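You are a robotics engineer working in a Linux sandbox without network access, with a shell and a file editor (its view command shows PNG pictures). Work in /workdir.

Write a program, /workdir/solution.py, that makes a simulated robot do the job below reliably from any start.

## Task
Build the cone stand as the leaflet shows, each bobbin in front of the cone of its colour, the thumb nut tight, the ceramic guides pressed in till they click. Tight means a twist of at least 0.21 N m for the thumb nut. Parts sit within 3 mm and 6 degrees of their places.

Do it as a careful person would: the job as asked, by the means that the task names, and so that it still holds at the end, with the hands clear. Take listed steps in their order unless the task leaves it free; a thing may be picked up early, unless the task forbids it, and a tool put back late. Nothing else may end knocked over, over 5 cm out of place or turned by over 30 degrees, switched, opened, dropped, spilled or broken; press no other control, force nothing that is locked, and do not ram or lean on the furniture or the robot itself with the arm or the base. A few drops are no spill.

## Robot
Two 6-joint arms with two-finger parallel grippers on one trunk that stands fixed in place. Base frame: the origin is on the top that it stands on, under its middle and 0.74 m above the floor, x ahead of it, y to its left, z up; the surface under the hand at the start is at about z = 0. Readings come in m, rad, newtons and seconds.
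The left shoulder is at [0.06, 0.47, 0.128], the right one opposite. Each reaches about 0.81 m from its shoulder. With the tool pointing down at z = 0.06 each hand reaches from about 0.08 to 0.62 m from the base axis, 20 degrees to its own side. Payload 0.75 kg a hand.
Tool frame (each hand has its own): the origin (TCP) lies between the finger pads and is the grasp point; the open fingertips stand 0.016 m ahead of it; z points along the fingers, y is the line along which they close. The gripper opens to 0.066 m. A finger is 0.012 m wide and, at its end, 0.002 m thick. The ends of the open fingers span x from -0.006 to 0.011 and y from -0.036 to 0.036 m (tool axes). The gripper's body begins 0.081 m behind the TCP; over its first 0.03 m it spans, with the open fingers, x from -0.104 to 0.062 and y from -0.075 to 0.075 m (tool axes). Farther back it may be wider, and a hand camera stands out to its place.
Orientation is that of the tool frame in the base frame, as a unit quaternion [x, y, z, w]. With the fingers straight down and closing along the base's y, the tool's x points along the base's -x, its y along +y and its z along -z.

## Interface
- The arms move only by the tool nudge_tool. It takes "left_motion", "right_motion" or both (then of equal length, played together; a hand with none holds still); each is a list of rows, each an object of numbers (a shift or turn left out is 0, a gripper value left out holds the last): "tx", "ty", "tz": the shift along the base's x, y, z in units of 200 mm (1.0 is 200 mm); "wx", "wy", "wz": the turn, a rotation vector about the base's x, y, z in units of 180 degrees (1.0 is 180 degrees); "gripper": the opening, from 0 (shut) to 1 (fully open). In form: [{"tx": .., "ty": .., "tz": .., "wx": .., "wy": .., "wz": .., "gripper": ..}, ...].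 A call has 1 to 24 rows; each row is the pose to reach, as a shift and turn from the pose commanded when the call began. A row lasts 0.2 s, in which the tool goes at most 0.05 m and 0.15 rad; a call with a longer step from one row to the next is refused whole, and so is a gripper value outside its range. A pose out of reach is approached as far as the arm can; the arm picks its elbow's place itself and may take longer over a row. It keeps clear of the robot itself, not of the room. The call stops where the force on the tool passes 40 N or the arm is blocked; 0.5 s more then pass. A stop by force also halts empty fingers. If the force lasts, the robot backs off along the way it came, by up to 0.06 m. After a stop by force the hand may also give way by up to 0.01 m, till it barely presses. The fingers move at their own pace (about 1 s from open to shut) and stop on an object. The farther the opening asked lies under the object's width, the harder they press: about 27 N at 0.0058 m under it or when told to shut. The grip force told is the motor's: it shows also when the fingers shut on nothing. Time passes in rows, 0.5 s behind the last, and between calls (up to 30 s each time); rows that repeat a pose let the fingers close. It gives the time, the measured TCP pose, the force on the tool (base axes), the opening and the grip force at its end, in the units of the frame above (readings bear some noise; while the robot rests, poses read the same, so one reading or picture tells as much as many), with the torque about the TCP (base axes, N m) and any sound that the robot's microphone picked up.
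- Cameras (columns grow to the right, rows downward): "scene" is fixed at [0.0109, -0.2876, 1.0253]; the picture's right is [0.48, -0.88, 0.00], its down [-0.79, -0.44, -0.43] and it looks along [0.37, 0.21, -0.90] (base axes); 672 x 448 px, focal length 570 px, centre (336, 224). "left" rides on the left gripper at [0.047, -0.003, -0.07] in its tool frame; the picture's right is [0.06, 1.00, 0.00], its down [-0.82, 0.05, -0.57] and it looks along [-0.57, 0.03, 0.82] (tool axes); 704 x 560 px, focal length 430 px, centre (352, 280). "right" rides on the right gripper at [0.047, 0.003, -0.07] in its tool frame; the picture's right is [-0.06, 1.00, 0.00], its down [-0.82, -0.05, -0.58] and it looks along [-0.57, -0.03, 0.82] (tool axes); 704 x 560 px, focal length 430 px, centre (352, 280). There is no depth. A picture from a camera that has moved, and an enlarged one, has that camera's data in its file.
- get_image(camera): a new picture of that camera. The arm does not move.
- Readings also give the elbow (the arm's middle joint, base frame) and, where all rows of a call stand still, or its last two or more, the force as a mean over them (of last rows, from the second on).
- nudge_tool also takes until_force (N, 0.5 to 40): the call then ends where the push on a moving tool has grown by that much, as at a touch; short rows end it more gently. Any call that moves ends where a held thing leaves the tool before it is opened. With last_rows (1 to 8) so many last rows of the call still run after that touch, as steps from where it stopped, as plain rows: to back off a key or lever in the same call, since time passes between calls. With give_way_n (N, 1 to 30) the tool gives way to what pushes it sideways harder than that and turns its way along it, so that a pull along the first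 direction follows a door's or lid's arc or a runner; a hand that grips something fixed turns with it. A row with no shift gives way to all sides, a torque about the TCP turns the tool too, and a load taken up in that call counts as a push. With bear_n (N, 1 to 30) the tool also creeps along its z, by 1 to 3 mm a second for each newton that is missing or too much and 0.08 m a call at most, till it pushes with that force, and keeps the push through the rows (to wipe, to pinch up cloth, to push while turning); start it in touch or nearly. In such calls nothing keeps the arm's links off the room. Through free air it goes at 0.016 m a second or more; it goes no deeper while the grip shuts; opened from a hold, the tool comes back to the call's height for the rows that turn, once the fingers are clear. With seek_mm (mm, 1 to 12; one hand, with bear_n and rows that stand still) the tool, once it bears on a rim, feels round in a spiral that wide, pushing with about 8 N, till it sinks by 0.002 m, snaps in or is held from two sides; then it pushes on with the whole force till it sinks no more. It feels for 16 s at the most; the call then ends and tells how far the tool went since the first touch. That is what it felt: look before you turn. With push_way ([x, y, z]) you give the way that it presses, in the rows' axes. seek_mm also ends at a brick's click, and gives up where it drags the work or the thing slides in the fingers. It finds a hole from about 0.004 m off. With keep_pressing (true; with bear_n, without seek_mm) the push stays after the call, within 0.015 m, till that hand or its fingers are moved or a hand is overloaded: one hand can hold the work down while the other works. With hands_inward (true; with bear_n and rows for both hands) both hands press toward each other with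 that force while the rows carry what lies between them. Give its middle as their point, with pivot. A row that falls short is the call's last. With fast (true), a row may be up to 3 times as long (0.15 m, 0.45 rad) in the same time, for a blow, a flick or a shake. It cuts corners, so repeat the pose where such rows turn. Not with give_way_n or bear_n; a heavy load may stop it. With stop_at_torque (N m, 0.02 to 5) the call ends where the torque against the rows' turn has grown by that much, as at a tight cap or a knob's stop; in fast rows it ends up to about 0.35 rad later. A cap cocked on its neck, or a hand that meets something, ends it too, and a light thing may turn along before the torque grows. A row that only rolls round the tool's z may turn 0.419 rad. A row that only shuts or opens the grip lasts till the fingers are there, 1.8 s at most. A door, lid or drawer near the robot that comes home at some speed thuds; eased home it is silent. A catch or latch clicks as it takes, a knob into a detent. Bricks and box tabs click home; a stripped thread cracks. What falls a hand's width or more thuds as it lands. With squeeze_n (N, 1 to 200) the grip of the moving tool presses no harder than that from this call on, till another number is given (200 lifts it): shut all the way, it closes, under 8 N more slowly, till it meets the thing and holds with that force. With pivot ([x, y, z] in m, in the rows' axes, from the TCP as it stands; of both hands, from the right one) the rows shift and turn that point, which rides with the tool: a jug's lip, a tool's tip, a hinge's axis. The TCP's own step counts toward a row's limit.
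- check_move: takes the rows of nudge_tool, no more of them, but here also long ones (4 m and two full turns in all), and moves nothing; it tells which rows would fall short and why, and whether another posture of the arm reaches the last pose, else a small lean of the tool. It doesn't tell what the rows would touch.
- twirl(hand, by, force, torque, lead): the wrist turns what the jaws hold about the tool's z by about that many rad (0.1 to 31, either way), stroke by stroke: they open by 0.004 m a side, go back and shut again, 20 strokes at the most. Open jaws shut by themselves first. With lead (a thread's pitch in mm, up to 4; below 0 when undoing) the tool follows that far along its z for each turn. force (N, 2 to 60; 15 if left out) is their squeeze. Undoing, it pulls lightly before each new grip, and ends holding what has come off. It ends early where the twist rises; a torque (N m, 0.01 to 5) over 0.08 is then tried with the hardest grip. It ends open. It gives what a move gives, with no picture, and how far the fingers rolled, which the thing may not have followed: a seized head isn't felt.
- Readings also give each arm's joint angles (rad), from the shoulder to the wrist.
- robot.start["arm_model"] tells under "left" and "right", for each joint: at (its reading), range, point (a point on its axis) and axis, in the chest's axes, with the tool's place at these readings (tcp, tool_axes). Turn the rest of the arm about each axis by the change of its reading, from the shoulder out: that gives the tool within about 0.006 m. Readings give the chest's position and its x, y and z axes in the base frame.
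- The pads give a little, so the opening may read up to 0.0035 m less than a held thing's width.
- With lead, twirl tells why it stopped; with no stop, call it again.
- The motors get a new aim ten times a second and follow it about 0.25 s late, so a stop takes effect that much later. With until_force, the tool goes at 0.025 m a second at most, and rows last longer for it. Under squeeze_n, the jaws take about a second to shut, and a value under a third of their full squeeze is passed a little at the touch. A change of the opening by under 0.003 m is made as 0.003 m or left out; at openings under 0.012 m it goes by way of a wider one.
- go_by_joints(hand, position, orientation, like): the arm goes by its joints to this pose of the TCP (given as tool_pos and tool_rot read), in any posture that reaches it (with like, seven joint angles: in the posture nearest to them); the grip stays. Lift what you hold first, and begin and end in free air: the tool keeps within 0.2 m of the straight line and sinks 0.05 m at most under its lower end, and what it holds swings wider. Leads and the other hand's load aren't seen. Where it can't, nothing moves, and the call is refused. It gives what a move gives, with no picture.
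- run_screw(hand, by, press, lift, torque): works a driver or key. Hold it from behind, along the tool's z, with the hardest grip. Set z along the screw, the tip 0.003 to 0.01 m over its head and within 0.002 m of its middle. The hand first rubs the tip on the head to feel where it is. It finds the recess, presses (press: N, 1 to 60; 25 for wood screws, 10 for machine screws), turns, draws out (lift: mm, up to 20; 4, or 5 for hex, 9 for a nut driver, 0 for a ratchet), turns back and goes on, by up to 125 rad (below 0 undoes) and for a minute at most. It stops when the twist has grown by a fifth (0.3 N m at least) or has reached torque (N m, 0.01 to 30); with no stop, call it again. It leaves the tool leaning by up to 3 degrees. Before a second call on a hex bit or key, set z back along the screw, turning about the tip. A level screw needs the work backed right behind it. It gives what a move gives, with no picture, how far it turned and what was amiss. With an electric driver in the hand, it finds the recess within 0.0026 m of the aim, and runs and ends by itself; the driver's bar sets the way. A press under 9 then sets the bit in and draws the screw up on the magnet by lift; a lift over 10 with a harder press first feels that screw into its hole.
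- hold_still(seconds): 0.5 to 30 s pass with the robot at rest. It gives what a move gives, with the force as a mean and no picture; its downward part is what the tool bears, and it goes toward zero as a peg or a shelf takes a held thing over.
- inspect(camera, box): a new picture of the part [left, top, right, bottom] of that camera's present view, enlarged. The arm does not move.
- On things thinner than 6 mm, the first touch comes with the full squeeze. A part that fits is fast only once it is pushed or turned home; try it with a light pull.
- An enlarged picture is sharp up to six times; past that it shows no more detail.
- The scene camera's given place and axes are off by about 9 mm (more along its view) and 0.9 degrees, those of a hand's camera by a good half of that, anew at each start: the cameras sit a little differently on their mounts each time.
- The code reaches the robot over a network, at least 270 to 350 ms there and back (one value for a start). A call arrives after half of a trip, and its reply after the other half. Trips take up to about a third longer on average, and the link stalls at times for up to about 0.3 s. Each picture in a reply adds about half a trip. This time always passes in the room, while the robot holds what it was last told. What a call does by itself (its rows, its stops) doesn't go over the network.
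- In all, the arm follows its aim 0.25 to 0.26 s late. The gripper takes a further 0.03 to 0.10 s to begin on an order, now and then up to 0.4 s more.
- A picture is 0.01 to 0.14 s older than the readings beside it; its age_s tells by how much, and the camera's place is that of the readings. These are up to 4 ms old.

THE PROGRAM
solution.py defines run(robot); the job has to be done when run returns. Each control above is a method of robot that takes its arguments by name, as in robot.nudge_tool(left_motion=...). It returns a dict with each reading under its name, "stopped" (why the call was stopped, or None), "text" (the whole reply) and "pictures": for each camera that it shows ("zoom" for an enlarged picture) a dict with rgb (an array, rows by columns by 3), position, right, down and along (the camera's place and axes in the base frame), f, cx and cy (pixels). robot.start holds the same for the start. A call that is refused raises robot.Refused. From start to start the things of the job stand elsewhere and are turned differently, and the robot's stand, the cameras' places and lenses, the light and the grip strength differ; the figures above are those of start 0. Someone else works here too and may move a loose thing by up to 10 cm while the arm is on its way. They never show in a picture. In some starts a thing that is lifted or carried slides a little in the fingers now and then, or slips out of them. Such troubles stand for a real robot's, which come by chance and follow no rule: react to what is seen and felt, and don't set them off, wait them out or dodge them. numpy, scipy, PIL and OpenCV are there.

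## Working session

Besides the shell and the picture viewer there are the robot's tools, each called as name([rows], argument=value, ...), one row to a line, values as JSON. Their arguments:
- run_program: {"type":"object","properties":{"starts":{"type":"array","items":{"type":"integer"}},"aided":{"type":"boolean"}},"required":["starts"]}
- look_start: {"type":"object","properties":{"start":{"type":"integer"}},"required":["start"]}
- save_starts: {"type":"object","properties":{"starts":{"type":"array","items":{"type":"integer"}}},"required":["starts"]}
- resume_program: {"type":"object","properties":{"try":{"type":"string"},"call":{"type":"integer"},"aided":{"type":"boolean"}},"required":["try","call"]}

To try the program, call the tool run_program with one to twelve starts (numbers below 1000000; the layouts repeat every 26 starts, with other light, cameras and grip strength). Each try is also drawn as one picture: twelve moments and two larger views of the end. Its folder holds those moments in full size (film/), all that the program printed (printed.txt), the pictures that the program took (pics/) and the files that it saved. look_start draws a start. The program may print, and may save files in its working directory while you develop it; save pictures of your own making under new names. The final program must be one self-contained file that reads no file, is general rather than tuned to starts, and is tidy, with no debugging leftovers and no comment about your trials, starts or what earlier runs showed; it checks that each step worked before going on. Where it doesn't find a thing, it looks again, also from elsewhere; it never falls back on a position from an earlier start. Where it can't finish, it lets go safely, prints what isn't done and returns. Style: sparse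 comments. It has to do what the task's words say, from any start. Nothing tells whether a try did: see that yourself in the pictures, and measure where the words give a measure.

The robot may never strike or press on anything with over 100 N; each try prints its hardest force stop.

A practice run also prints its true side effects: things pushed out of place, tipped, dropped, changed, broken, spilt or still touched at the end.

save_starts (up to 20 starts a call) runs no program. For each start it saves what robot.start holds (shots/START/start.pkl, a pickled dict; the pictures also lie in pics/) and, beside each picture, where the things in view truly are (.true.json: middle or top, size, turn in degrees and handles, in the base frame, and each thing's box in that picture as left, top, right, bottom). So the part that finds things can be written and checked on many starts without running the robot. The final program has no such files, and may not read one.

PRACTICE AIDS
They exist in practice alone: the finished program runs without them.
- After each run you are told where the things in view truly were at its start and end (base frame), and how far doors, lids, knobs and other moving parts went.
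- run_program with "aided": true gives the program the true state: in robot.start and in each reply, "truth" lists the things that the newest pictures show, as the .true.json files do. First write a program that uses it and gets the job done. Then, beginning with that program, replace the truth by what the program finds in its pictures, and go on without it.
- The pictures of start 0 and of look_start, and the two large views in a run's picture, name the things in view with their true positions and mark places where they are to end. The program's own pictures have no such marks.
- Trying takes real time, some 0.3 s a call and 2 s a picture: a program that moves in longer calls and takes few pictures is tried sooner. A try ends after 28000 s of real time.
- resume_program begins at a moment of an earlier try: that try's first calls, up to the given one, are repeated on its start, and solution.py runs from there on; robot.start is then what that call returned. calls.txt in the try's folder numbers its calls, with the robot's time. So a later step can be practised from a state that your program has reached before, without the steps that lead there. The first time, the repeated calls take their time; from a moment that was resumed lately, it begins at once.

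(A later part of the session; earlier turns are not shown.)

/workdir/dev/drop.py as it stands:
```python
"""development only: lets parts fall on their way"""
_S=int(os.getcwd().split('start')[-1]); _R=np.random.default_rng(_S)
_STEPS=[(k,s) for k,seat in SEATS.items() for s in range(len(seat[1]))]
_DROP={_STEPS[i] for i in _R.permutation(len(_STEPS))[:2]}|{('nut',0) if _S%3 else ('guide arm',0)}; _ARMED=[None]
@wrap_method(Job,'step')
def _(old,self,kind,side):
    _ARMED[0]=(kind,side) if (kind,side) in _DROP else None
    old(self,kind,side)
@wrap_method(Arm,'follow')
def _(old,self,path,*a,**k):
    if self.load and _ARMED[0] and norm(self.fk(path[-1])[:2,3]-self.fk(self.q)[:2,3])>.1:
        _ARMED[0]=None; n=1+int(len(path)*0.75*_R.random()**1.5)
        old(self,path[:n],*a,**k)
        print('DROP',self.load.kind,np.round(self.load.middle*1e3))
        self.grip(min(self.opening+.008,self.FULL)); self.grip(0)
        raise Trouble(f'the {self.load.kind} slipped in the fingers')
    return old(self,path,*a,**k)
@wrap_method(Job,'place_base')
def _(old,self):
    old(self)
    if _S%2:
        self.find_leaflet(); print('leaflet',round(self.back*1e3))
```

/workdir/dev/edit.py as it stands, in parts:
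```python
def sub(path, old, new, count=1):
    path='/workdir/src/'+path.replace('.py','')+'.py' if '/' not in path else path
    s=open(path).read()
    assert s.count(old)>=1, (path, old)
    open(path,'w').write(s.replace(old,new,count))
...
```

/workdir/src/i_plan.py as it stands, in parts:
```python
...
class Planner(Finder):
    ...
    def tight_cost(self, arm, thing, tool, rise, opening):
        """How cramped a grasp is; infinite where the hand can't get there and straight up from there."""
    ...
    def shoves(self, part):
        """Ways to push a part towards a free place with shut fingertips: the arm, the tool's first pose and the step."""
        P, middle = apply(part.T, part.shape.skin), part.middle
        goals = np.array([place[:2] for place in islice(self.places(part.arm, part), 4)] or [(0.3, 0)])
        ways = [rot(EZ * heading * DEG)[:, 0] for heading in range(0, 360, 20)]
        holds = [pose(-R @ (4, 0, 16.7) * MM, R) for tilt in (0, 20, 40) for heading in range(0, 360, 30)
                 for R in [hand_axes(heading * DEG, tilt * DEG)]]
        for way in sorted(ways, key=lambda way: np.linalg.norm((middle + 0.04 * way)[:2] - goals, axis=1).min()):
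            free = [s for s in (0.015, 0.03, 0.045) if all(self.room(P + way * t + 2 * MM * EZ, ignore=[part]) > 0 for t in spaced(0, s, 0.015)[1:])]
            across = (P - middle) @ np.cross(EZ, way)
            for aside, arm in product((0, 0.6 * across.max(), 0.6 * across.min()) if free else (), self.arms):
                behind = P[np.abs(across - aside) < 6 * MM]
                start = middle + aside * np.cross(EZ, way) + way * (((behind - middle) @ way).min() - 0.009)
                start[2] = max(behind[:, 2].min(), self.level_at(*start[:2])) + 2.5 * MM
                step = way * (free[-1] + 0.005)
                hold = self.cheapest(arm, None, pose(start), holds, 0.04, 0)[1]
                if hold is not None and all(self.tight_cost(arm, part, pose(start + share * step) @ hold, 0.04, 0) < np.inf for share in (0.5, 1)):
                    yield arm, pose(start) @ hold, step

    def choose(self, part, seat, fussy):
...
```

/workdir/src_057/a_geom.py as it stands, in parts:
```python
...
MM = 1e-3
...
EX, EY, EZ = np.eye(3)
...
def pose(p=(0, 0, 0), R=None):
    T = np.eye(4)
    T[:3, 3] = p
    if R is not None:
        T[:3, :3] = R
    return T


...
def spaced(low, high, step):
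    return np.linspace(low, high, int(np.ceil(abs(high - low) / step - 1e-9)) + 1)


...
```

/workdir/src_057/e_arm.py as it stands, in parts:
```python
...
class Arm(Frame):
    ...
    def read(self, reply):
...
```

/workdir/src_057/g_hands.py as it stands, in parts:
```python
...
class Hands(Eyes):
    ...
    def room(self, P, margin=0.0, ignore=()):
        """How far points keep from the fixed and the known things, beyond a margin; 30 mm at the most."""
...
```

```bash
cd /workdir; cat src/k_job.py
```

```text
# ---------------------------------------------------------------- the job

# Per kind, in the leaflet's order: parent, places on it, height of the foot, entry and drop.
SEATS = {
    'bobbin': ('base', PINS, PLATE_TOP, 15.9, 0), 'spindle': ('base', BOSSES, PLATE_TOP, 17.9, 0),
    'dish': ('spindle', [(0, 0)] * 2, 17.9, 87.1, 0), 'felt': ('spindle', [(0, 0)] * 2, 21.9, 83.1, 11),
    'holder': ('spindle', [(0, 0)] * 2, 27.9, 77.1, 0), 'cone': ('spindle', [(0, 0)] * 2, 27.9, 77.1, 2),
    'mast': ('base', [SOCKET], PLATE_TOP, 27.9, 0), 'guide arm': ('mast', [(0, 0)], 200, 24.2, 0),
    'washer': ('mast', [(0, 0)], 209, 15.2, 0.5), 'nut': ('mast', [(0, 0)], 213, 12, 8),
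    'guide': ('guide arm', ((-68, 0), (68, 0)), 2, 7, 1.5),
}
SIDES = ('brown', 'blue')
COVERED = ('spindle', 'dish', 'felt', 'holder', 'washer')


class Job(Handler):
    WOUND, UNWOUND = -2.7, 2.4

    def __init__(self, robot):
        super().__init__(robot)
        self.todo = [(kind, side) for kind, seat in SEATS.items() for side in range(len(seat[1]))]
        self.placed = {('base', 0): self.base}
        self.faults = []

    # -- the base

    def base_cost(self, T):
        """How hard it is for the left hand to reach both spindles and for the right to work on top, beside the camera's pole."""
        bosses, socket = apply(T, np.c_[BOSSES, (0, 0)] * MM), apply(T, np.r_[SOCKET, 0] * MM)
        left = np.linalg.norm((bosses - self.left.shoulder)[:, :2], axis=1).max()
        return left + 4 * max(norm((socket - self.right.shoulder)[:2]) - 0.435, 0) + max(0.2 - socket[0], 2 * (0.152 - bosses[:, 0].min()), 0)

    def slide_route(self):
        """Poses along which the base can slide to its handiest free place. It follows a turn only while it slides."""
        start, cell = self.base.T, 0.006
        rim = Box((-120, -65, 0), (120, 65, 0)).skin(0.015)
        rim = rim[(np.abs(rim[:, :2]) > (0.119, 0.064)).any(1)]
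        grid = np.mgrid[0:0.58:cell, -0.42:0.2:cell]
        P = np.c_[grid.reshape(2, -1).T, np.full(grid[0].size, 0.007)]
        free = [t.shape.distance(apply(inv(t.T), P)) for t in self.known() if t is not self.base]
        free = np.min(free + [self.fixed_room(P), self.leaflet_room(P)], 0).reshape(grid[0].shape)

        def room(T):
            return map_coordinates(free, (apply(T, rim)[:, :2] + (0, 0.42)).T / cell, order=1).min()

        least = min(0.012, room(start) - MM)
        ends = [flat_pose(x, y, start[2, 3], yaw_of(start) + turn * DEG) for x in spaced(0.16, 0.3, 0.01)
                for y in spaced(-0.17, 0.0, 0.01) for turn in range(-50, 51, 10)]
        vias = [np.array([x, start[1, 3] + y]) for x in np.r_[start[0, 3], 0.17:0.39:0.03] for y in (0, -0.02, 0.02)]
        for end in sorted(ends, key=lambda T: self.base_cost(T) + 0.025 * norm(gap(T, start)[3:])):
            if room(end) < 0.015:
                continue
            turn, (a, b) = gap(end, start)[5], (start[:2, 3], end[:2, 3])
            for via in sorted(vias, key=lambda p: norm(p - a) + norm(b - p)):
                marks = np.cumsum([0, norm(via - a) + 1e-6, norm(b - via) + 1e-6])
                if marks[2] > 0.3 * abs(turn):
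                    way = [flat_pose(*[np.interp(s, marks, c) for c in zip(a, via, b)], start[2, 3], yaw_of(start) + turn * s / marks[2])
                           for s in spaced(0, marks[2], 0.008)[1:]]
                    if all(room(T) > least for T in way):
                        return way
        return [start]

    def slide_base(self, way):
        """The base is too heavy to lift, so it is slid by its socket."""
        arm, base = self.right, self.base
        holds = [pose(np.r_[SOCKET, 24] * MM - R @ TIP, R) for tilt in (0, 10, 20, 30) for heading in (0, 90, 180, 270)
                 for R in [hand_axes(heading * DEG, tilt * DEG)]]
        costs = [self.cheapest(arm, None, base.T, [h], 0.05, 0.044)[0]
                 + max(self.cheapest(arm, base, T, [h], 0.05, 0.044)[0] for T in way[::-4]) for h in holds]
        if np.isinf(min(costs)):
            raise NoWay('the hand cannot get at the base')
        hold = holds[np.argmin(costs)]
        self.use(arm)
        self.travel(arm, raised(base.T @ hold, 0.04), 0.044)
        self.glance(arm, base)
        arm.go(base.T @ hold, 0.012)
        arm.settle(base.T @ hold)
        arm.grip(0, squeeze_n=200)
        if abs(arm.opening - 0.028) > 4 * MM:
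            raise Trouble('the fingers missed the socket')
        hold, lead = inv(base.T) @ arm.tool, np.zeros(6)
        try:
            for T in way[3::4] + way[-1:]:
                goal = shifted(raised(T @ hold, 0.007), lead)
                if arm.go(goal, 0.008, learn=False) or not 0.024 < arm.opening < 0.034:
                    break
                lead = np.clip(gap(goal, arm.tool), -0.014, 0.014) * (1, 1, 0, 0, 0, 1)
        finally:
            arm.follow([arm.q], learn=False)
            T = arm.tool @ inv(hold)
            base.put(flat_pose(T[0, 3], T[1, 3], base.T[2, 3], yaw_of(T)), doubt((4, 4, 0.5), (0.1, 0.1, 4)))
        self.open_and_rise(arm, 0.046)

    def open_and_rise(self, arm, opening):
        arm.grip(opening)
        self.lift(arm, 0.06)

    def place_base(self):
        self.locate(self.base)
        for slides in range(6):
            self.find_strays()
            way = self.slide_route()
            if self.base_cost(self.base.T) < self.base_cost(way[-1]) + 0.025 + 0.02 * slides:
                return
            try:
                self.slide_base(way)
            except Trouble as trouble:
                print(f'{trouble}; trying again')
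                self.open_and_rise(self.right, 0.05)
            self.locate(self.base)

    # -- the thumb nut

    def nut_path(self, arm, angle, step, push=0.0):
        """Joint readings that screw the held nut on by an angle, as far as the wrist allows."""
        stud, start = pose(arm.load.T[:3, 3], self.placed['mast', 0].T[:3, :3]), raised(arm.tool, -push)
        path = [arm.q]
        for a in spaced(0, angle, step)[1:]:
            q = arm.joints_for(stud @ flat_pose(0, 0, -a * PITCH / (2 * np.pi), -a) @ inv(stud) @ start, path[-1])
            if q is None:
                break
            path.append(q)
        return path[1:] or path

    def turn_nut(self, arm, angle, torque, push=0.0):
        return arm.follow(self.nut_path(arm, angle, 0.14, push), learn=False, idle=0.02, stop_at_torque=torque)

    def leave_nut(self, arm, nut, seat):
        height, arm.load = seat.offset(nut)[2], None
        arm.grip(0.043)
        nut.put(seat.at(height), doubt((0.3, 0.3, 1.5), 1), seat.parent)
        self.jostle(seat.parent)

    def start_nut(self, arm, nut, seat):
        """Bears down and turns, so that the thread catches before the nut is let go."""
        def bear_down():
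            arm.go(self.aim(arm, seat, 3.5 * MM, arm.tool[:3, :3]), 0.004, learn=False)

        try:
            bear_down()
            self.turn_nut(arm, min(self.UNWOUND - arm.q[5], np.pi), 0.15, 3 * MM)
            if seat.offset(nut)[2] > seat.drop:
                bear_down()
        except Trouble as trouble:
            print(trouble)
        self.leave_nut(arm, nut, seat)

    def nut_hold(self, arm, nut):
        axes = turn_onto(arm.tool[:3, 2], -nut.parent.axis) @ arm.tool[:3, :3]
        return pose(nut.at(z=HOLDS['nut'][0]) - axes[:, 2] * TIP[2], axes)

    def regrip_nut(self, arm, nut):
        arm.follow([np.r_[arm.q[:5], a] for a in spaced(arm.q[5], self.WOUND, 0.14)])
        self.glance(arm, nut, doubt((2, 2, 3), 2), doubt((4, 4, 8), 3))
        arm.settle(self.nut_hold(arm, nut), 0.7 * MM)
        self.take_up(arm, nut)

    def return_to_nut(self, arm, nut, seat):
        """Finds the top of the mast afresh. Where the nut is still on it, the open hand goes back over it."""
        seat.parent.loosen(doubt(0.5, (1.5, 1.5, 2)))
        nut.put(seat.at(0.005), doubt((0.5, 0.5, 4), 1), seat.parent)
        for nth in (0, 3, 6):
            view = self.view_of(arm, nut.middle, 0.2, nth)
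            if view and nut in view.shown:
                self.travel(arm, raised(self.nut_hold(arm, nut), 0.035), 0.043)
                arm.go(self.nut_hold(arm, nut), 0.012)
                return True
        nut.known = nut.fitted = False
        return False

    def tighten(self, arm):
        """Turns on in small steps till the twist is ample. Returns the twist read."""
        twists = [0.0] * 3
        for q in self.nut_path(arm, 0.8, 0.04):
            arm.follow([q], learn=False, idle=0.02)
            twists.append(-arm.twist)
            if np.mean(twists[-3:]) > 0.37:
                break
        return float(np.convolve(twists, np.ones(3) / 3).max())

    def screw_down(self, arm, nut, seat):
        """Returns the twist that the seated nut was given, less the wrist's own friction."""
        drags, twists = [0.05], []
        for _ in range(24):
            self.regrip_nut(arm, nut)
            if not self.turn_nut(arm, self.UNWOUND - arm.q[5], 0.13):
                drags.append(-arm.twist)
            elif seat.offset(nut)[2] < 2.5 * MM:
                twists.append(self.tighten(arm) - np.median(drags))
            self.leave_nut(arm, nut, seat)
            if max(twists, default=0) > 0.28 or sum(t > 0.15 for t in twists) == 3:
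                break
        self.open_and_rise(arm, 0.043)
        self.check_seated(arm, nut, seat)
        return max(twists, default=0)

    def fit_nut(self, nut, seat):
        arm = self.right
        for attempt in range(5):
            try:
                if not (attempt and self.return_to_nut(arm, nut, seat)):
                    self.fit_part(nut, seat, self.start_nut)
                twist = self.screw_down(arm, nut, seat)
                if twist < 0.21:
                    self.faults.append(f'the thumb nut is not tight ({twist:.2f} N m)')
                return
            except Trouble as trouble:
                print(f'{trouble}; trying again')
                arm.load = None
                self.open_and_rise(arm, 0.05)
        raise Lost('the thumb nut could not be screwed down')

    # -- the guides

    def press(self, arm, guide, seat):
        """Presses on the guide with shut fingertips till it clicks. It jams unless the push is central, so a
        tilted tip has its low corner set into the funnel. The mast leans that way under the push."""
        outwards = unit(seat.at()[:3, 3] - seat.parent.at(z=2))
        crown = seat.at(guide.shape.high[2])
        for step in (180, 15):
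            holds = [pose(-R @ (nail, 0, 16.7) * MM, R) for tilt, nail in ((0, 4), (8, 7.5), (15, 7.8))
                     for heading in range(0, 360, step) for R in [hand_axes(heading * DEG, tilt * DEG)]]
            hold = self.cheapest(arm, guide, crown, holds, 0.025, 0.02)[1]
            if hold is not None:
                break
        else:
            raise NoWay('the fingers cannot get at the guide')

        def tool(height):
            return seat.at(guide.shape.high[2] + height) @ hold

        self.travel(arm, tool(0.018), 0.025)
        self.glance(arm, guide, doubt((1, 1, 3), 2))
        arm.grip(0, squeeze_n=200)
        arm.settle(tool(0.005))
        rest = arm.force[2]
        for depth in spaced(0.004, 0.032, 0.004):
            stopped = arm.go(pose(outwards * min(0.3 * depth, 0.005)) @ tool(-depth), 0.003, learn=False)
            if stopped or arm.clicked or arm.force[2] - rest > 25:
                break
        arm.go(tool(0.015), 0.008, learn=False)
        self.jostle(seat.parent)
        self.lift(arm, 0.01, 0.025)

    def fit_guide(self, guide, seat):
        self.left.clicked = self.right.clicked = False
        for _ in range(6):
            if guide.parent is not seat.parent or not guide.known:
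                self.fit_part(guide, seat, self.release)
            try:
                if not self.clicked(guide):
                    self.press(self.worker, guide, seat)
            except Trouble as trouble:
                print(f'{trouble}; trying again')
                self.lift(self.worker, 0.04)
                if not self.clicked(guide):
                    guide.fitted = False
                    self.locate(guide)
                    guide.fitted = guide.parent is seat.parent
            if self.clicked(guide):
                return guide.put(seat.at(), doubt(0.3, 0.5), seat.parent)
        self.faults.append('a ceramic guide has not clicked home')

    def pinch_bar(self, arm, bar, turn):
        """Turns the guide arm with a pinch of the flat fingertips."""
        holds = [pose(EX * x * MM) @ hold_on(bar, hand_axes(heading * DEG, tilt * DEG), False)
                 for x in (-39, 39) for heading in (0, 180) for tilt in (0, 10)]
        beyond = flat_pose(0, 0, 0, turn)
        hold = self.cheapest(arm, bar, bar.T @ beyond, holds, 0.035, 0.04)[1]
        if hold is None:
            raise NoWay('the fingers cannot get at the guide arm')
        self.travel(arm, raised(bar.T @ beyond @ hold, 0.035), 0.04)
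        self.glance(arm, bar)
        arm.go(bar.T @ beyond @ hold, 0.012)
        arm.settle(bar.T @ beyond @ hold)
        arm.grip(0, squeeze_n=15)
        self.open_and_rise(arm, 0.04)

    def square_up(self):
        """The mast has play in its socket, within which the guide arm is set square with the base."""
        arm, bar = self.right, self.placed['guide arm', 0]
        for nth in range(4):
            self.jostle(bar)
            try:
                view = self.view_of(arm, bar.middle, 0.2, nth)
                skew = self.skew()
                if view and bar in view.shown:
                    if abs(skew) < 1.3 * DEG:
                        return
                    self.pinch_bar(arm, bar, -(1.5 + 0.4 * nth) * skew)
                    bar.parent.correct(np.r_[np.zeros(5), -skew / 2])
                    bar.parent.loosen(doubt(0, (0, 0, 2)))
            except Trouble as trouble:
                print(f'{trouble}; trying again')
                self.open_and_rise(arm, 0.04)

    def skew(self):
        return wrap(yaw_of(inv(self.base.T) @ self.placed['guide arm', 0].T), np.pi)

    # -- step by step

    def part_for(self, kind, side):
        loose = sorted((t for t in self.things if t.kind == kind and not t.fitted), key=lambda t: not t.known)
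        if len(COLOURS[kind]) == 1:
            return loose[0]
        for _ in range(3):
            match = [t for t in loose if t.colour == SIDES[side]]
            if len(match) == 1:
                return match[0]
            for thing in loose:
                thing.colour = None
                self.locate(thing)
        raise Lost(f'no {SIDES[side]} {kind} can be told')

    def step(self, kind, side):
        parent, places, z, entry, drop = SEATS[kind]
        seat = Seat(self.placed[parent, side if parent == 'spindle' else 0], *places[side], z, entry, drop)
        part = self.part_for(kind, side)
        if kind == 'nut':
            self.fit_nut(part, seat)
        elif kind == 'guide':
            self.fit_guide(part, seat)
        else:
            self.fit_part(part, seat, {'cone': self.release_centred, 'guide arm': self.release_turned}.get(kind, self.release))
        self.placed[kind, side] = part

    def build(self):
        while self.todo:
            self.step(*self.todo[0])
            self.todo.pop(0)
        self.square_up()
        self.audit()

    def audit(self):
        """Looks once more at all that shows on the finished stand."""
        unseen = {part: f'{kind} {side + 1}' for (kind, side), part in self.placed.items() if kind not in COVERED}
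        for nth, arm, distance in product((0, 4), (self.right, self.left), (0.22, 0.33)):
            for part in reversed(list(unseen)):
                view = part in unseen and self.view_of(arm, part.middle, distance, nth)
                for thing in view.shown if view else []:
                    unseen.pop(thing, None)
        self.faults += [f'{name} does not show in its place' for name in unseen.values()]
        if abs(self.skew()) > 5 * DEG:
            self.faults.append(f'the guide arm stands {abs(self.skew()) / DEG:.0f} degrees askew')

    def withdraw(self):
        """Lays down what is still held and takes both hands clear."""
        for arm in sorted(self.arms, key=lambda arm: arm.parked):
            for action in (self.put_aside, self.park) if arm.load else (self.park,):
                try:
                    action(arm)
                except Trouble as trouble:
                    print(trouble)


def run(robot):
    job = Job(robot)
    try:
        job.survey()
        job.place_base()
        job.build()
    except (Trouble, Lost) as trouble:
        print(f'Stopped: {trouble}')
    job.withdraw()
    undone = job.faults + [f'{kind} {side + 1} is not fitted' for kind, side in job.todo]
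    print('Not done: ' + '; '.join(undone) if undone else 'The cone stand is built.')
```

```bash
cd /workdir; export OMP_NUM_THREADS=1; cat src/h_find.py; grep -n "sought" src/*.py
```

```text
# ---------------------------------------------------------------- finding things

class Hunter(Hands):
    """Finds a thing in a picture, whichever way it lies."""

    def painted(self, view, thing):
        """How well each pixel meets the thing's colour; less where a known part shows."""
        tones = tone(np.exp(view.smooth) - 40) - self.wood[view.camera]
        taken = np.zeros((view.h, view.w), np.uint8)
        for other in self.known():
            P = apply(other.T, other.shape.skin)
            if not (other.large or other.sought) and ((P - view.T[:3, 3]) @ view.T[:3, 2] > 0.02).all():
                cv2.fillConvexPoly(taken, cv2.convexHull(np.rint(view.project(P)).astype(np.int32)), 1)
        names = [name for name in COLOURS[thing.kind] if thing.colour in (None, name)]
        return np.max([likeness(tones, thing.kind, name) for name in names], 0) * (1 - 0.7 * taken)

    def strange_edges(self, view):
        """The edges in the picture that no known thing accounts for."""
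        P, tangent, _, _ = trace(view, [Body(t.shape, t.T) for t in self.known() if not t.sought], 2)
        uv = view.project(P + spaced(-3, 3, 1)[:, None, None] * MM * tangent).reshape(-1, 2)
        x, y = np.rint(uv[view.clear(uv)]).astype(int).T
        expected = np.zeros((view.h, view.w), np.uint8)
        expected[y, x] = 1
        return (view.distances().min(0) == 0) & (cv2.dilate(expected, np.ones((7, 7), np.uint8)) == 0)

    def blobs(self, view, thing, centre, radius):
        """Points round a centre at which strange edges enclose the thing's colour, the likeliest first."""
        sums = cv2.integral(self.strange_edges(view) * cv2.dilate(self.painted(view, thing), np.ones((7, 7), np.uint8)))
        line = spaced(-radius, radius, 0.002)
        P = np.stack(np.meshgrid(line, line, 0.02), -1).reshape(-1, 3) + np.r_[centre[:2], 0]
        depth = (P - view.T[:3, 3]) @ view.T[:3, 2]
        keep = (depth > 0.05) & view.clear(view.project(P)) & (self.fixed_room(P) > -0.03) & (self.leaflet_room(P) > -0.08)
        P, size = P[keep], thing.shape.radius * view.f / depth[keep]

        def within(share):
            (x0, y0), (x1, y1) = (np.clip(view.project(P) + side * share * size[:, None], 0, (view.w, view.h)).astype(int).T
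                                  for side in (-1, 1))
            return (sums[y1, x1] - sums[y0, x1] - sums[y1, x0] + sums[y0, x0]) / size

        score = within(0.6) / 3 + within(1.0) - within(1.6) / 3
        merit = np.minimum(score, 5 + 0.1 * score) / (1 + np.linalg.norm(P[:, :2] - centre[:2], axis=1) / 0.2)
        for _ in range(3):
            if len(P) and score[merit.argmax()] > 0.8:
                point = P[merit.argmax()]
                yield point
                score, merit = np.array([score, merit]) * (np.linalg.norm(P - point, axis=1) > 1.2 * thing.shape.radius)

    def perch(self, thing, R, eye, point):
        """The lowest pose with these axes that has its middle on a line of sight and does not cut into other things."""
        skin = (thing.shape.skin[::len(thing.shape.skin) // 80 + 1] - thing.shape.centre) @ R.T

        def middle(level):
            return eye + (point - eye) * (level - skin[:, 2].min() - eye[2]) / (point[2] - eye[2])

        level = 0.0
        for _ in range(8):
            room = self.room(middle(level) + skin, ignore=['leaflet'])
            if room > -0.5 * MM:
                return pose(middle(level) - R @ thing.shape.centre, R)
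            level -= room
        return pose(middle(self.level_at(*point[:2])) - R @ thing.shape.centre, R)

    def attitudes(self, thing, leaning):
        """The ways in which a part may rest on a level, or else lean on something."""
        tilts = TILTS.get(thing.kind, (0,))
        if leaning:
            tilts = [t for t in range(0, 181 if 180 in tilts else 130, 20) if min(abs(t - rest) for rest in tilts) > 12]
        for tilt in np.array(tilts) * DEG:
            if thing.kind == 'guide arm':
                yield from (rot(EZ * h) @ rot(EX * tilt) for h in np.arange(0, 360 if tilt else 180, 6) * DEG if tilt < 1.8)
            else:
                count = int(1 + np.sin(tilt) * (18 if leaning else 24 + thing.shape.radius / 0.003))
                yield from (rot(EZ * 2 * np.pi * k / count) @ rot(EY * tilt) for k in range(count))

    def guesses(self, view, thing, poses, tile, width):
        """The few poses near these that suit the picture best, with their scores."""
        found, shape = [], thing.shape
        for score, T in scan(view, shape, poses, tile, width, self.painted(view, thing)):
            if len(found) == (4 if thing.large else 6) or score < max([0.6] + [0.75 * s for s, _ in found]):
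                break
            way = 0 if thing.large or thing.kind == 'guide arm' else 2
            if not any(norm(apply(T, shape.centre) - apply(F, shape.centre)) < 0.3 * shape.radius
                       and angle_between(T[:3, way], F[:3, way]) < 0.55 for _, F in found):
                found.append((score, T))
        if thing is self.base:
            found += [(score, T @ flat_pose(0, 0, 0, np.pi)) for score, T in found]
        return found

    def suppose(self, view, thing, T, cov):
        """Puts a thing where a picture suggests it, so that it shares the camera's error in the plane."""
        thing.put(T, cov)
        thing.tie(view.camera.motion(T[:3, 3]) * np.array([1, 1, 0, 0, 0, 1])[:, None])

    def credible(self, fit, thing):
        """A part has to show for the most part, with edges all round, and in free room."""
        body = fit.bodies[0]
        whole = trace(fit.view, [Body(body.shape, body.T)], whole=True)[2].sum()
        core = apply(body.T, body.shape.centre + 0.8 * (body.shape.skin - body.shape.centre))
        if thing.kind in SLENDER and abs(body.T[1, 2]) > 0.95 and self.leaflet_room(core).mean() < 0.025:
            return False  # the leaflet's lower margin looks like a lying rod
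        return body.weakest > 0.25 and body.seen > 0.5 * whole and self.room(core, ignore=[thing, 'leaflet']) > -3 * MM

    def trials(self, view, thing, guesses, slacks):
        """Fits the thing at each guess within each slack: mm, degrees and a forfeit. Returns merit, start, doubt and fit."""
        view.T = view.camera.T
        others = [t for t in self.known() if t.large and self.in_view(view, t) > 0.1]
        tried = []
        for (score, T), (shift, turn, forfeit) in product(guesses, slacks):
            prior = doubt(shift, turn, T[:3, :3] @ thing.shape.centre)
            self.suppose(view, thing, T, prior)
            fit = self.compare(view, [thing] + others).solve(2 if thing.large else 1, 0.7)
            self.convincing(fit, thing, fit.bodies[0], 1.0)
            colour, met = self.colour_of(fit, thing, fit.bodies[0])
            drawn = not thing.large and self.leaflet_room(apply(T, thing.shape.skin)).min() < -5 * MM
            merit = thing.support - forfeit - 0.05 * (T[2, 2] < -0.5) - 0.12 * drawn - 1.5 / (fit.bodies[0].seen + 1)
            if met is not None and thing.colour in (None, colour) and (thing.large or self.credible(fit, thing)):
                tried.append((merit + 0.1 * score, (merit, T, prior, fit)))
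        thing.known = False
        view.T = view.camera.T
        return [trial for _, trial in sorted(tried, key=lambda t: -t[0])]

    def try_large(self, view, thing, centre, radius):
        borders, span = spaced(-radius, radius, 0.12), HEADINGS[thing.kind] * DEG
        line, tile = (borders[1:] + borders[:-1]) / 2, borders[1] - borders[0]
        poses = [resting(thing.shape, heading, tilt * DEG, centre[0] + a, centre[1] + b, 0) for a in line for b in line
                 if np.hypot(a, b) < radius + tile / 2 for tilt in TILTS.get(thing.kind, (0,))
                 for heading in yaw_of(thing.T) + spaced(-span, span, 6 * DEG)]
        return self.trials(view, thing, self.guesses(view, thing, poses, tile, 8), [((15, 15, 0), (0, 0, 5), 0)])

    def try_part(self, view, thing, point):
        """Tries all attitudes in an enlarged picture of a point; leaning ones only where no resting one suits well."""
        size = thing.shape.radius
        close = self.zoom(view, point, 1.2 * size + 0.012)
        eye, tried = close.T[:3, 3], []
        for leaning, slacks in ((False, [((3, 3, 1.5), (0.5, 0.5, 8), 0), (4, 10, 0.1)]), (True, [(4, 12, 0.1)])):
            poses = [self.perch(thing, R, eye, point) for R in self.attitudes(thing, leaning)]
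            width = 1.6 + (0.05 if leaning else 0.03) * size * close.f / norm(point - eye)
            tried += self.trials(close, thing, self.guesses(close, thing, poses, 0.012 + 0.6 * size, width), slacks)
            tried.sort(key=lambda trial: -trial[0])
            if tried and tried[0][0] > 0.7:
                break
        return tried

    def hunt(self, view, thing, centre, radius):
        """Looks for a thing round a centre. Where it isn't found, the belief stays as it was."""
        before = thing.known, thing.parent, thing.local, self.belief.P.copy()
        thing.known, view.T, centre = False, view.camera.T, np.asarray(centre)
        if thing.large:
            attempts = [self.try_large(view, thing, centre, radius)]
        else:
            attempts = (self.try_part(view, thing, point) for point in self.blobs(view, thing, centre, radius))
        for tried in attempts:
            if tried and tried[0][0] > 0.55:
                _, T, prior, fit = tried[0]
                thing.colour, thing.sought = self.colour_of(fit, thing, fit.bodies[0])[0], False
                self.suppose(fit.view, thing, T, prior)
                self.accept(fit)
                self.back += max(0.005 - self.leaflet_room(apply(thing.T, thing.shape.skin)).min(), 0)
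                return True
        thing.known, thing.parent, thing.local, self.belief.P = before
        return False


class Finder(Hunter):
    """Moves the cameras till things are found."""

    TABLE = [(x, y) for x in (0.16, 0.31, 0.46) for y in spaced(-0.56, 0.56, 0.16)]

    def view_of(self, arm, target, distance, nth=0):
        """Takes the camera to the nth handiest place before a target and refreshes all that it shows."""
        self.use(arm)
        for n, T in enumerate(self.viewpoints(arm, np.asarray(target, float), distance)):
            if nth <= n < nth + 4:
                try:
                    self.travel(arm, T, arm.FULL)
                except NoWay:
                    continue
                return self.refresh(arm)
        return None

    def refresh(self, arm):
        """Looks, and follows up loose parts that have been moved."""
        view = self.look(arm)
        view.shown, missing = self.track(view)
        for thing in missing:
            loose = not (thing.large or thing.fitted or thing.sought or any(thing is arm.load for arm in self.arms))
            if loose and not self.strays() and norm(thing.middle - view.T[:3, 3]) < 0.4 and self.in_view(view, thing) > 0.6:
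                self.look_round(view, thing)
        return view

    def strays(self):
        """The base and the trays, where a picture has missed them."""
        return [t for t in self.known() if t.large and t.sought]

    def find_strays(self):
        strays = self.strays()
        for thing in strays:
            try:
                self.locate(thing)
            except Lost:
                if thing is self.base:
                    raise
        return strays

    def look_round(self, view, thing):
        """Hunts in this view round the place where the thing last was."""
        thing.sought = True
        if self.hunt(view, thing, thing.middle, 0.12 if thing.large else 0.16):
            view.shown.append(thing)
        return thing in view.shown

    def search(self, thing, centre):
        """Looks over the table, outwards from a centre, and then once more from other sides."""
        thing.known = False
        places = [centre[:2]] + sorted(self.TABLE, key=lambda p: norm(p - np.array(centre[:2])))
        for nth in (0, 3):
            for x, y in places:
                arm = self.left if y > 0.1 else self.right if y < -0.1 else thing.arm
                view = self.view_of(arm, (x, y, 0), 0.37 if thing.large else 0.28, nth)
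                if view and self.hunt(view, thing, (x, y), 0.17):
                    view.shown.append(thing)
                    return view
        raise Lost(f'the {thing.kind} is nowhere to be seen')

    def locate(self, thing):
        """Gets a fresh view of a thing, wherever it now is."""
        y = thing.middle[1]
        arm = self.left if y > 0.1 else self.right if y < -0.2 else thing.arm
        for distance, nth in product((0.33,) if thing.large else (0.22, 0.33), (0, 3)):
            view = self.view_of(arm, thing.middle, distance, nth)
            if not thing.large and self.find_strays():
                view = self.view_of(arm, thing.middle, distance, nth)
            if view and (thing in view.shown or self.look_round(view, thing)):
                thing.sought = False
                return view
        return self.search(thing, thing.middle)

    def find_leaflet(self):
        """Frees the room that was kept for the leaflet, as far as it is not needed."""
        self.leaflet.sought, feet = True, []
        for nth in (0, 3):
            view = self.view_of(self.right, (0.45, -0.1, 0), 0.37, nth)
            tried = self.try_large(view, self.leaflet, (0.57, -0.1), 0.17) if view else []
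            feet += [apply(fit.bodies[0].T, self.leaflet.shape.skin)[:, 0].min() for merit, _, _, fit in tried if merit > 0.7]
        self.back += np.clip(min(feet, default=0) - 3 * MM - self.back, 0, 0.06)

    def calibrate(self):
        for arm in self.arms:
            arm.follow(self.lifted(arm, arm.q, self.REST_LEVEL) or [arm.q], arm.FULL)
        for arm in self.arms:
            if not self.find_fingers(arm, self.picture(arm)):
                self.park(arm)
                if not self.find_fingers(arm, self.picture(arm)):
                    raise Lost(f'the {arm.name} camera does not show its fingers')

    def survey(self):
        self.calibrate()
        self.base.arm = self.right
        self.search(self.base, (0.35, -0.1))
        for arm, centre in ((self.right, (0.37, -0.37)), (self.left, (0.35, 0.2))):
            self.survey_tray(arm, centre)
            self.view_of(arm, (self.base.middle + 2 * self.trays[arm].middle) / 3 * (1, 1, 0), 0.3, 1)

    def survey_tray(self, arm, centre):
        tray = self.trays[arm]
        tray.arm = arm
        self.search(tray, centre)
        parts = []
        for kind, x, y, z, turn in TRAYS[tray.kind]:
            part = self.add(kind)
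            part.arm, part.home = arm, (x, y, z)
            part.put(tray.T @ flat_pose(x * MM, y * MM, z * MM, turn * DEG),
                     doubt((1.5, 1.5, 0.5), (0.3, 0.3, 2 * (HOLDS[kind][2] > 0))), tray)
            parts.append(part)
        view = self.view_of(arm, tray.at(20), 0.35)
        shown = view.shown if view else []
        for part in parts:
            try:
                shown += [] if part in shown else self.locate(part).shown
            except Lost as lost:
                print(f'{lost} as yet')
src/c_belief.py:88:        self.known = self.fitted = self.sought = False
src/f_eyes.py:117:            thing.sought |= thing.large and thing.support < 0.3 and shares[thing] > 0.2
src/h_find.py:12:            if not (other.large or other.sought) and ((P - view.T[:3, 3]) @ view.T[:3, 2] > 0.02).all():
src/h_find.py:19:        P, tangent, _, _ = trace(view, [Body(t.shape, t.T) for t in self.known() if not t.sought], 2)
src/h_find.py:155:                thing.colour, thing.sought = self.colour_of(fit, thing, fit.bodies[0])[0], False
src/h_find.py:186:            loose = not (thing.large or thing.fitted or thing.sought or any(thing is arm.load for arm in self.arms))
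src/h_find.py:193:        return [t for t in self.known() if t.large and t.sought]
src/h_find.py:207:        thing.sought = True
src/h_find.py:234:                thing.sought = False
src/h_find.py:240:        self.leaflet.sought, feet = True, []
src/j_handle.py:24:        if self.base in missing and self.base.sought:
src/j_handle.py:275:        """A thing that has slipped out is first sought where it would fall to."""
src/j_handle.py:313:                if self.leaflet.sought:
```

```bash
cd /workdir; export OMP_NUM_THREADS=1; python3 - <<'E'
exec(open('/workdir/dev/edit.py').read())
sub('i_plan','''            free = [s for s in (0.015, 0.03, 0.045) if all(self.room(P + way * t + 2 * MM * EZ, ignore=[part]) > 0 for t in spaced(0, s, 0.015)[1:])]
''','''            free = list(takewhile(lambda s: self.room(P + way * s + 2 * MM * EZ, ignore=[part]) > 0, (0.015, 0.03, 0.045)))
''')
sub('i_plan','''                if hold is not None and all(self.tight_cost(arm, part, pose(start + share * step) @ hold, 0.04, 0) < np.inf for share in (0.5, 1)):
''','''                if hold is not None and all(self.tight_cost(arm, part, pose(start + share * step) @ hold, 0.04, 0) < np.inf
                                            for share in (0.5, 1)):
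''')
E
grep -n "itertools" src/*.py; sed -i 's/^from itertools import \(.*\)$/from itertools import \1, takewhile/' src/a_geom.py; grep -n "itertools" src/*.py; grep -n "leaflet" src/*.py | head -30; python3 dev/build.py dev/hook.py dev/drop.py; timeout 500 python3 dev/sim.py n 1 2 2>&1 | tail
```

```text
src/a_geom.py:3:from itertools import islice, product
src/a_geom.py:3:from itertools import islice, product, takewhile
src/b_parts.py:43:    'leaflet': Shape(Box((0, -210, 0), (2, 210, 297), 0, (1, 1, 1))),
src/b_parts.py:82:    'nut': {'black': (-1.18, -0.08, 0.19)}, 'guide': {'white': (0.04, -0.06, 0.17)}, 'leaflet': {'paper': (0, -0.07, 0.15)},
src/b_parts.py:87:         'dish': (0, 90, 180), 'nut': (0, 43, 90, 180), 'bobbin': (0, 90), 'leaflet': (30,)}
src/b_parts.py:91:HEADINGS = {'base': 90, 'left tray': 30, 'right tray': 30, 'leaflet': 18}
src/f_eyes.py:11:        self.base, self.leaflet = self.add('base'), self.add('leaflet')
src/g_hands.py:27:    def leaflet_room(self, P):
src/g_hands.py:28:        """The leaflet is taken to lean just behind the farthest thing that has been found."""
src/g_hands.py:44:        open_air = P[:, 2] if 'leaflet' in ignore else np.minimum(P[:, 2], self.leaflet_room(P))
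src/h_find.py:32:        keep = (depth > 0.05) & view.clear(view.project(P)) & (self.fixed_room(P) > -0.03) & (self.leaflet_room(P) > -0.08)
src/h_find.py:57:            room = self.room(middle(level) + skin, ignore=['leaflet'])
src/h_find.py:99:        if thing.kind in SLENDER and abs(body.T[1, 2]) > 0.95 and self.leaflet_room(core).mean() < 0.025:
src/h_find.py:100:            return False  # the leaflet's lower margin looks like a lying rod
src/h_find.py:101:        return body.weakest > 0.25 and body.seen > 0.5 * whole and self.room(core, ignore=[thing, 'leaflet']) > -3 * MM
src/h_find.py:114:            drawn = not thing.large and self.leaflet_room(apply(T, thing.shape.skin)).min() < -5 * MM
src/h_find.py:158:                self.back += max(0.005 - self.leaflet_room(apply(thing.T, thing.shape.skin)).min(), 0)
src/h_find.py:238:    def find_leaflet(self):
src/h_find.py:239:        """Frees the room that was kept for the leaflet, as far as it is not needed."""
src/h_find.py:240:        self.leaflet.sought, feet = True, []
src/h_find.py:243:            tried = self.try_large(view, self.leaflet, (0.57, -0.1), 0.17) if view else []
src/h_find.py:244:            feet += [apply(fit.bodies[0].T, self.leaflet.shape.skin)[:, 0].min() for merit, _, _, fit in tried if merit > 0.7]
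src/j_handle.py:313:                if self.leaflet.sought:
src/j_handle.py:316:                    self.find_leaflet()
src/k_job.py:3:# Per kind, in the leaflet's order: parent, places on it, height of the foot, entry and drop.
src/k_job.py:41:        free = np.min(free + [self.fixed_room(P), self.leaflet_room(P)], 0).reshape(grid[0].shape)
2 25s slide168 c0.57 bob8 bob-0 spi15 spi15 dis23 dis23 fel23 fel15 hol23 hol60 con23 con23 mas-0 gui-0 peek was8 nut-0 gui-0 gui15
```

run_program(starts=[347,343])

```text
start 347: the program ran to its end; ended at 1387 s after 679 calls; force stops 0; side effects: none; picture: runs/058_start347/film.png
truly, at the start (base frame, m): cone stand base middle [0.342, -0.068, 0.021], turned -92.0 degrees; square mast middle [0.435, -0.4, 0.121], turned -90.0 degrees; spindle middle [0.335, 0.144, 0.062], turned 75.0 degrees; cone dish middle [0.391, 0.345, 0.015], turned 173.0 degrees; felt pad middle [0.274, 0.234, 0.02], turned 75.0 degrees; cone holder middle [0.31, 0.352, 0.027], turned 75.0 degrees; brown thread cone middle [0.439, 0.204, 0.05], turned 75.0 degrees; large brown bobbin middle [0.36, -0.415, 0.015], turned 90.0 degrees; spindle middle [0.412, 0.123, 0.062], turned 75.0 degrees; cone dish middle [0.357, 0.226, 0.015], turned 75.0 degrees; felt pad middle [0.254, 0.159, 0.02], turned 75.0 degrees; cone holder middle [0.295, 0.297, 0.027], turned 75.0 degrees; blue thread cone middle [0.462, 0.291, 0.05], turned 75.0 degrees; large blue bobbin middle [0.374, -0.354, 0.015], turned 128.0 degrees; guide arm middle [0.285, -0.33, 0.022], turned -90.0 degrees; thick washer middle [0.43, -0.325, 0.019], turned 90.0 degrees
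truly, at the end (base frame, m): cone stand base middle [0.204, -0.045, 0.021], turned -134.0 degrees; square mast middle [0.212, -0.051, 0.126], turned -44.0 degrees; cone dish middle [0.165, -0.1, 0.037], turned 54.0 degrees; felt pad middle [0.165, -0.1, 0.039], turned -18.0 degrees; brown thread cone middle [0.261, -0.003, 0.083], turned 46.0 degrees; large brown bobbin middle [0.191, 0.005, 0.02], turned -164.0 degrees; spindle middle [0.164, -0.1, 0.067], turned 58.0 degrees; cone dish middle [0.26, -0.003, 0.037], turned 57.0 degrees; blue thread cone middle [0.166, -0.1, 0.083], turned -54.0 degrees; large blue bobbin middle [0.154, -0.032, 0.02], turned -166.0 degrees; guide arm middle [0.212, -0.052, 0.218], turned -135.0 degrees; thumb nut middle [0.212, -0.051, 0.236], turned -131.0 degrees; ceramic thread guide middle [0.164, -0.1, 0.224], turned 117.0 degrees; ceramic thread guide middle [0.26, -0.003, 0.224], turned 65.0 degrees; flannel middle [0.296, 0.495, 0.021], its own corners [[0.317, 0.485, 0.001], [0.221, 0.517, 0.001], [0.352, 0.422, 0.029], [0.426, 0.438, 0.005]], 25% lying open; mast parts board middle [0.353, -0.332, 0.02], turned -90.0 degrees
[46] leaflet 528
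[429] DROP guide arm [ 273. -140.  230.]
[430] >> nudge_tool None thud
[431] the guide arm slipped in the fingers; trying again
[499] DROP nut [303. -94. 218.]
[500] >> nudge_tool None thud
[501] the nut slipped in the fingers; trying again
[611] twist 0.33
[674] skew -0.3
[676] skew -0.3
[678] skew -0.3
[679] The cone stand is built.

start 343: the program ran to its end; ended at 892 s after 415 calls; force stops 0; side effects: cs pad1 is still touched; picture: runs/058_start343/film.png
truly, at the start (base frame, m): cone stand base middle [0.357, -0.152, 0.021], turned 6.0 degrees; square mast middle [0.424, -0.476, 0.121], turned -91.0 degrees; spindle middle [0.355, 0.04, 0.062], turned 90.0 degrees; cone dish middle [0.355, 0.215, 0.015], turned 90.0 degrees; felt pad middle [0.273, 0.112, 0.02], turned 90.0 degrees; cone holder middle [0.28, 0.196, 0.027], turned 34.0 degrees; brown thread cone middle [0.44, 0.125, 0.05], turned 90.0 degrees; large brown bobbin middle [0.349, -0.489, 0.015], turned 89.0 degrees; spindle middle [0.435, 0.04, 0.062], turned 90.0 degrees; cone dish middle [0.355, 0.125, 0.015], turned 90.0 degrees; felt pad middle [0.273, 0.034, 0.02], turned 90.0 degrees; cone holder middle [0.507, 0.015, 0.011], turned 79.0 degrees; blue thread cone middle [0.44, 0.215, 0.05], turned 90.0 degrees; large blue bobbin middle [0.35, -0.434, 0.015], turned 89.0 degrees; guide arm middle [0.275, -0.402, 0.022], turned -91.0 degrees; thick washer middle [0.421, -0.401, 0.019], turned 89.0 degrees
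truly, at the end (base frame, m): cone stand base middle [0.235, -0.09, 0.021], turned 7.0 degrees; square mast middle [0.421, -0.476, 0.121], turned -92.0 degrees; spindle middle [0.167, -0.085, 0.067], turned -143.0 degrees; cone dish middle [0.301, -0.071, 0.038], turned -52.0 degrees; felt pad middle [0.273, 0.112, 0.02], turned 90.0 degrees; cone holder middle [0.28, 0.196, 0.027], turned 34.0 degrees; brown thread cone middle [0.44, 0.125, 0.05], turned 90.0 degrees; large brown bobbin middle [0.214, -0.138, 0.02], turned -41.0 degrees; spindle middle [0.301, -0.071, 0.067], turned 68.0 degrees; cone dish middle [0.166, -0.088, 0.038], turned -31.0 degrees; felt pad middle [0.235, 0.421, 0.247], turned 76.0 degrees; cone holder middle [0.507, 0.015, 0.011], turned 79.0 degrees; blue thread cone middle [0.44, 0.215, 0.05], turned 90.0 degrees; large blue bobbin middle [0.266, -0.131, 0.02], turned 2.0 degrees; guide arm middle [0.274, -0.402, 0.022], turned -92.0 degrees; thick washer middle [0.418, -0.401, 0.019], turned 88.0 degrees
[111] leaflet 519
[121] DROP bobbin [ 336. -493.  178.]
[122] >> nudge_tool None thud
[123] the bobbin slipped in the fingers; trying again
[192] DROP spindle [351.  36. 129.]
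[194] the spindle slipped in the fingers; trying again
[211] the spindle cannot be set down as it is held; trying again
[394] the left arm cannot reach [ 0.162 -0.075  0.04 ]; trying again
[396] the felt cannot be set down as it is held; trying again
[398] there is no place to lay the felt down; trying again
[400] the felt cannot be set down as it is held; trying again
[402] there is no place to lay the felt down; trying again
[404] the felt cannot be set down as it is held; trying again
[406] there is no place to lay the felt down; trying again
[408] the felt cannot be set down as it is held; trying again
[410] there is no place to lay the felt down; trying again
[412] the felt cannot be set down as it is held; trying again
[414] Stopped: the felt could not be fitted
[414] there is no place to lay the felt down
[415] Not done: felt 1 is not fitted; felt 2 is not fitted; holder 1 is not fitted; holder 2 is not fitted; cone 1 is not fitted; cone 2 is not fitted; mast 1 is not fitted; guide arm 1 is not fitted; washer 1 is not fitted; nut 1 is not fitted; guide 1 is not fitted; guide 2 is not fitted
```

```bash
cd /workdir; tail -75 runs/058_start343/log.txt | cut -c1-220; ls runs/058_start343/ck | tail -5
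```

```text
  [356] track 0.82 z2.1 0.4s base66 righ87 bobb83 bobb78 guid70 spin81 dish92 MISS felt 0.19
      357 go miss [ 0.3 -0.6 -0.4] [-0.  -0.  -0.2] F [-0.  3. -3.] 42.1
  [358] recheck moved felt [ 0.48 -0.17 -0.66] [2.58 7.77 0.29] score 0.87
  [358] track 0.81 z1.3 0.3s base62 righ85 bobb80 bobb75 guid48 guid73 spin78 dish93 felt87
    off [ 0.1 -0.5 87.7] tilt 0.6
    off [-0.3 -0.2 82. ] tilt 0.1
    off [-0.3 -0.2 82. ] tilt 0.1
    off [-0.3 -0.2 82. ] tilt 0.1
    off [-0.5 -0.8 79.6] tilt 0.4
  [364] recheck moved felt [-0.09  0.06 -2.23] [-2.06 11.76  0.36] score 0.88
  [364] track 0.81 z1.5 0.4s base67 righ88 bobb73 bobb71 guid73 guid62 guid72 spin83 dish94 felt87
    off [-0.3  0.2 81.8] tilt 12.0
      365 go miss [ 0.2  0.2 -0. ] [-0.3 -0.2 -0.1] F [ 1. -6. -2.] 41.8
      366 go miss [0.2 0.6 0.6] [ 0.2 -0.1 -0.3] F [-2.  4. -1.] 41.8
  [367] track 0.83 z2.0 0.3s base76 righ88 mast76 guid76 guid63 guid68 spin84 felt89
      368 go miss [1.4 0.  0.2] [-0.2 -0.1  0.1] F [ 2. -4. -0.] 41.8
  [369] track 0.82 z2.2 0.3s base81 righ84 bobb54 guid77 guid64 spin84 felt89
    off [ 0.1 -0.2 87.3] tilt 0.4
    off [-0.9  0.7 82.3] tilt 0.4
    off [-0.9  0.7 82.3] tilt 0.4
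    off [-0.9  0.7 82.3] tilt 0.4
    off [-1.9  0.3 81.7] tilt 0.7
      374 go miss [-0.3  0.6  2.2] [-0.1  0.1 -0.1] F [ 1. -1. -1.] 41.8
      375 go miss [-0.1  0.2  1.5] [ 0.1 -0.1 -0.2] F [-4.  8. -2.] 41.8
  [376] track 0.82 z0.8 0.5s base77 righ88 mast89 guid75 guid67 guid68 spin83 MISS felt 0.15
      377 go miss [-1.1  1.2 -0.3] [ 0.  -0.1  0. ] F [ 1. -1. -2.] 41.8
  [378] recheck moved felt [ 2.22  0.01 -4.37] [ 0.06 10.73  0.07] score 0.77
  [378] track 0.82 z1.5 0.4s base86 righ84 bobb57 guid82 guid62 spin85 felt76
    off [ 0.6 -0.1 85.1] tilt 0.2
    off [ 0.8 -0.7 82.2] tilt 0.4
    off [ 0.8 -0.7 82.2] tilt 0.4
    off [ 0.8 -0.7 82.2] tilt 0.4
    off [ 0.9 -0.9 80.6] tilt 0.9
      383 go miss [ 0.5 -1.2 -0.4] [-0.1  0.   0. ] F [ 2. -4. -1.] 41.8
      384 go miss [-0.2  1.1 -2.1] [0.4 0.4 0.1] F [-4.  7. -2.] 41.8
  [385] track 0.84 z1.3 0.5s righ87 mast84 guid85 guid58 guid70 spin83 MISS felt 0.08
      386 go miss [-0.2 -0.6  1.6] [-0.5 -0.  -0.2] F [ 4. -7.  0.] 41.8
  [387] recheck moved felt [ 2.25 -0.05 -7.89] [-0.46  7.27 -0.06] score 0.79
  [387] track 0.82 z1.6 0.3s righ78 guid84 guid44 spin83 felt67
    off [-0.  -0.  86.1] tilt 0.2
    off [-0.4  0.2 80.5] tilt 0.4
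    off [-0.4  0.2 80.5] tilt 0.4
    off [-0.4  0.2 80.5] tilt 0.4
    off [-1.3  0.4 75. ] tilt 1.2
  [392] recheck moved felt [-7.31  0.12  7.96] [ 0.59 30.16  0.57] score 0.86
  [392] track 0.87 z1.9 0.2s righ79 guid86 spin87 felt75
    off [-5.4 -9.3 77.2] tilt 31.1
    off [-5.4 -9.3 77.2] tilt 31.1
      393 go miss [ 0.7 -1.6 14.5] [-1.5  0.6 -0. ] F [-1.  5. 12.] 41.8
  [394] recheck moved felt [ 1.01 -0.3   4.71] [-3.72 38.81 -0.62] score 0.69
  [394] track 0.75 z4.2 0.6s base55 spin60 dish91 felt55 MISS bobbin 0.06
    off [-1.2 -5.6 24.6] tilt 37.8
!! the left arm cannot reach [ 0.162 -0.075  0.04 ]; trying again
  395 grip 41.8
!! the felt cannot be set down as it is held; trying again
  397 grip 41.8
!! there is no place to lay the felt down; trying again
  399 grip 41.8
!! the felt cannot be set down as it is held; trying again
  401 grip 41.8
!! there is no place to lay the felt down; trying again
  403 grip 41.8
!! the felt cannot be set down as it is held; trying again
  405 grip 41.8
!! there is no place to lay the felt down; trying again
  407 grip 41.8
!! the felt cannot be set down as it is held; trying again
  409 grip 41.8
!! there is no place to lay the felt down; trying again
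  411 grip 41.8
!! the felt cannot be set down as it is held; trying again
  413 grip 41.8
!! Stopped: the felt could not be fitted
!! there is no place to lay the felt down
!! Not done: felt 1 is not fitted; felt 2 is not fitted; holder 1 is not fitted; holder 2 is not fitted; cone 1 is not fitted; cone 2 is not fitted; mast 1 is not fitted; guide arm 1 is not fitted; washer 1 is not fitted
0199_hunt12.pk
0260_spindle1.pkl
0285_dish0.pkl
0312_dish1.pkl
0334_felt0.pkl
```

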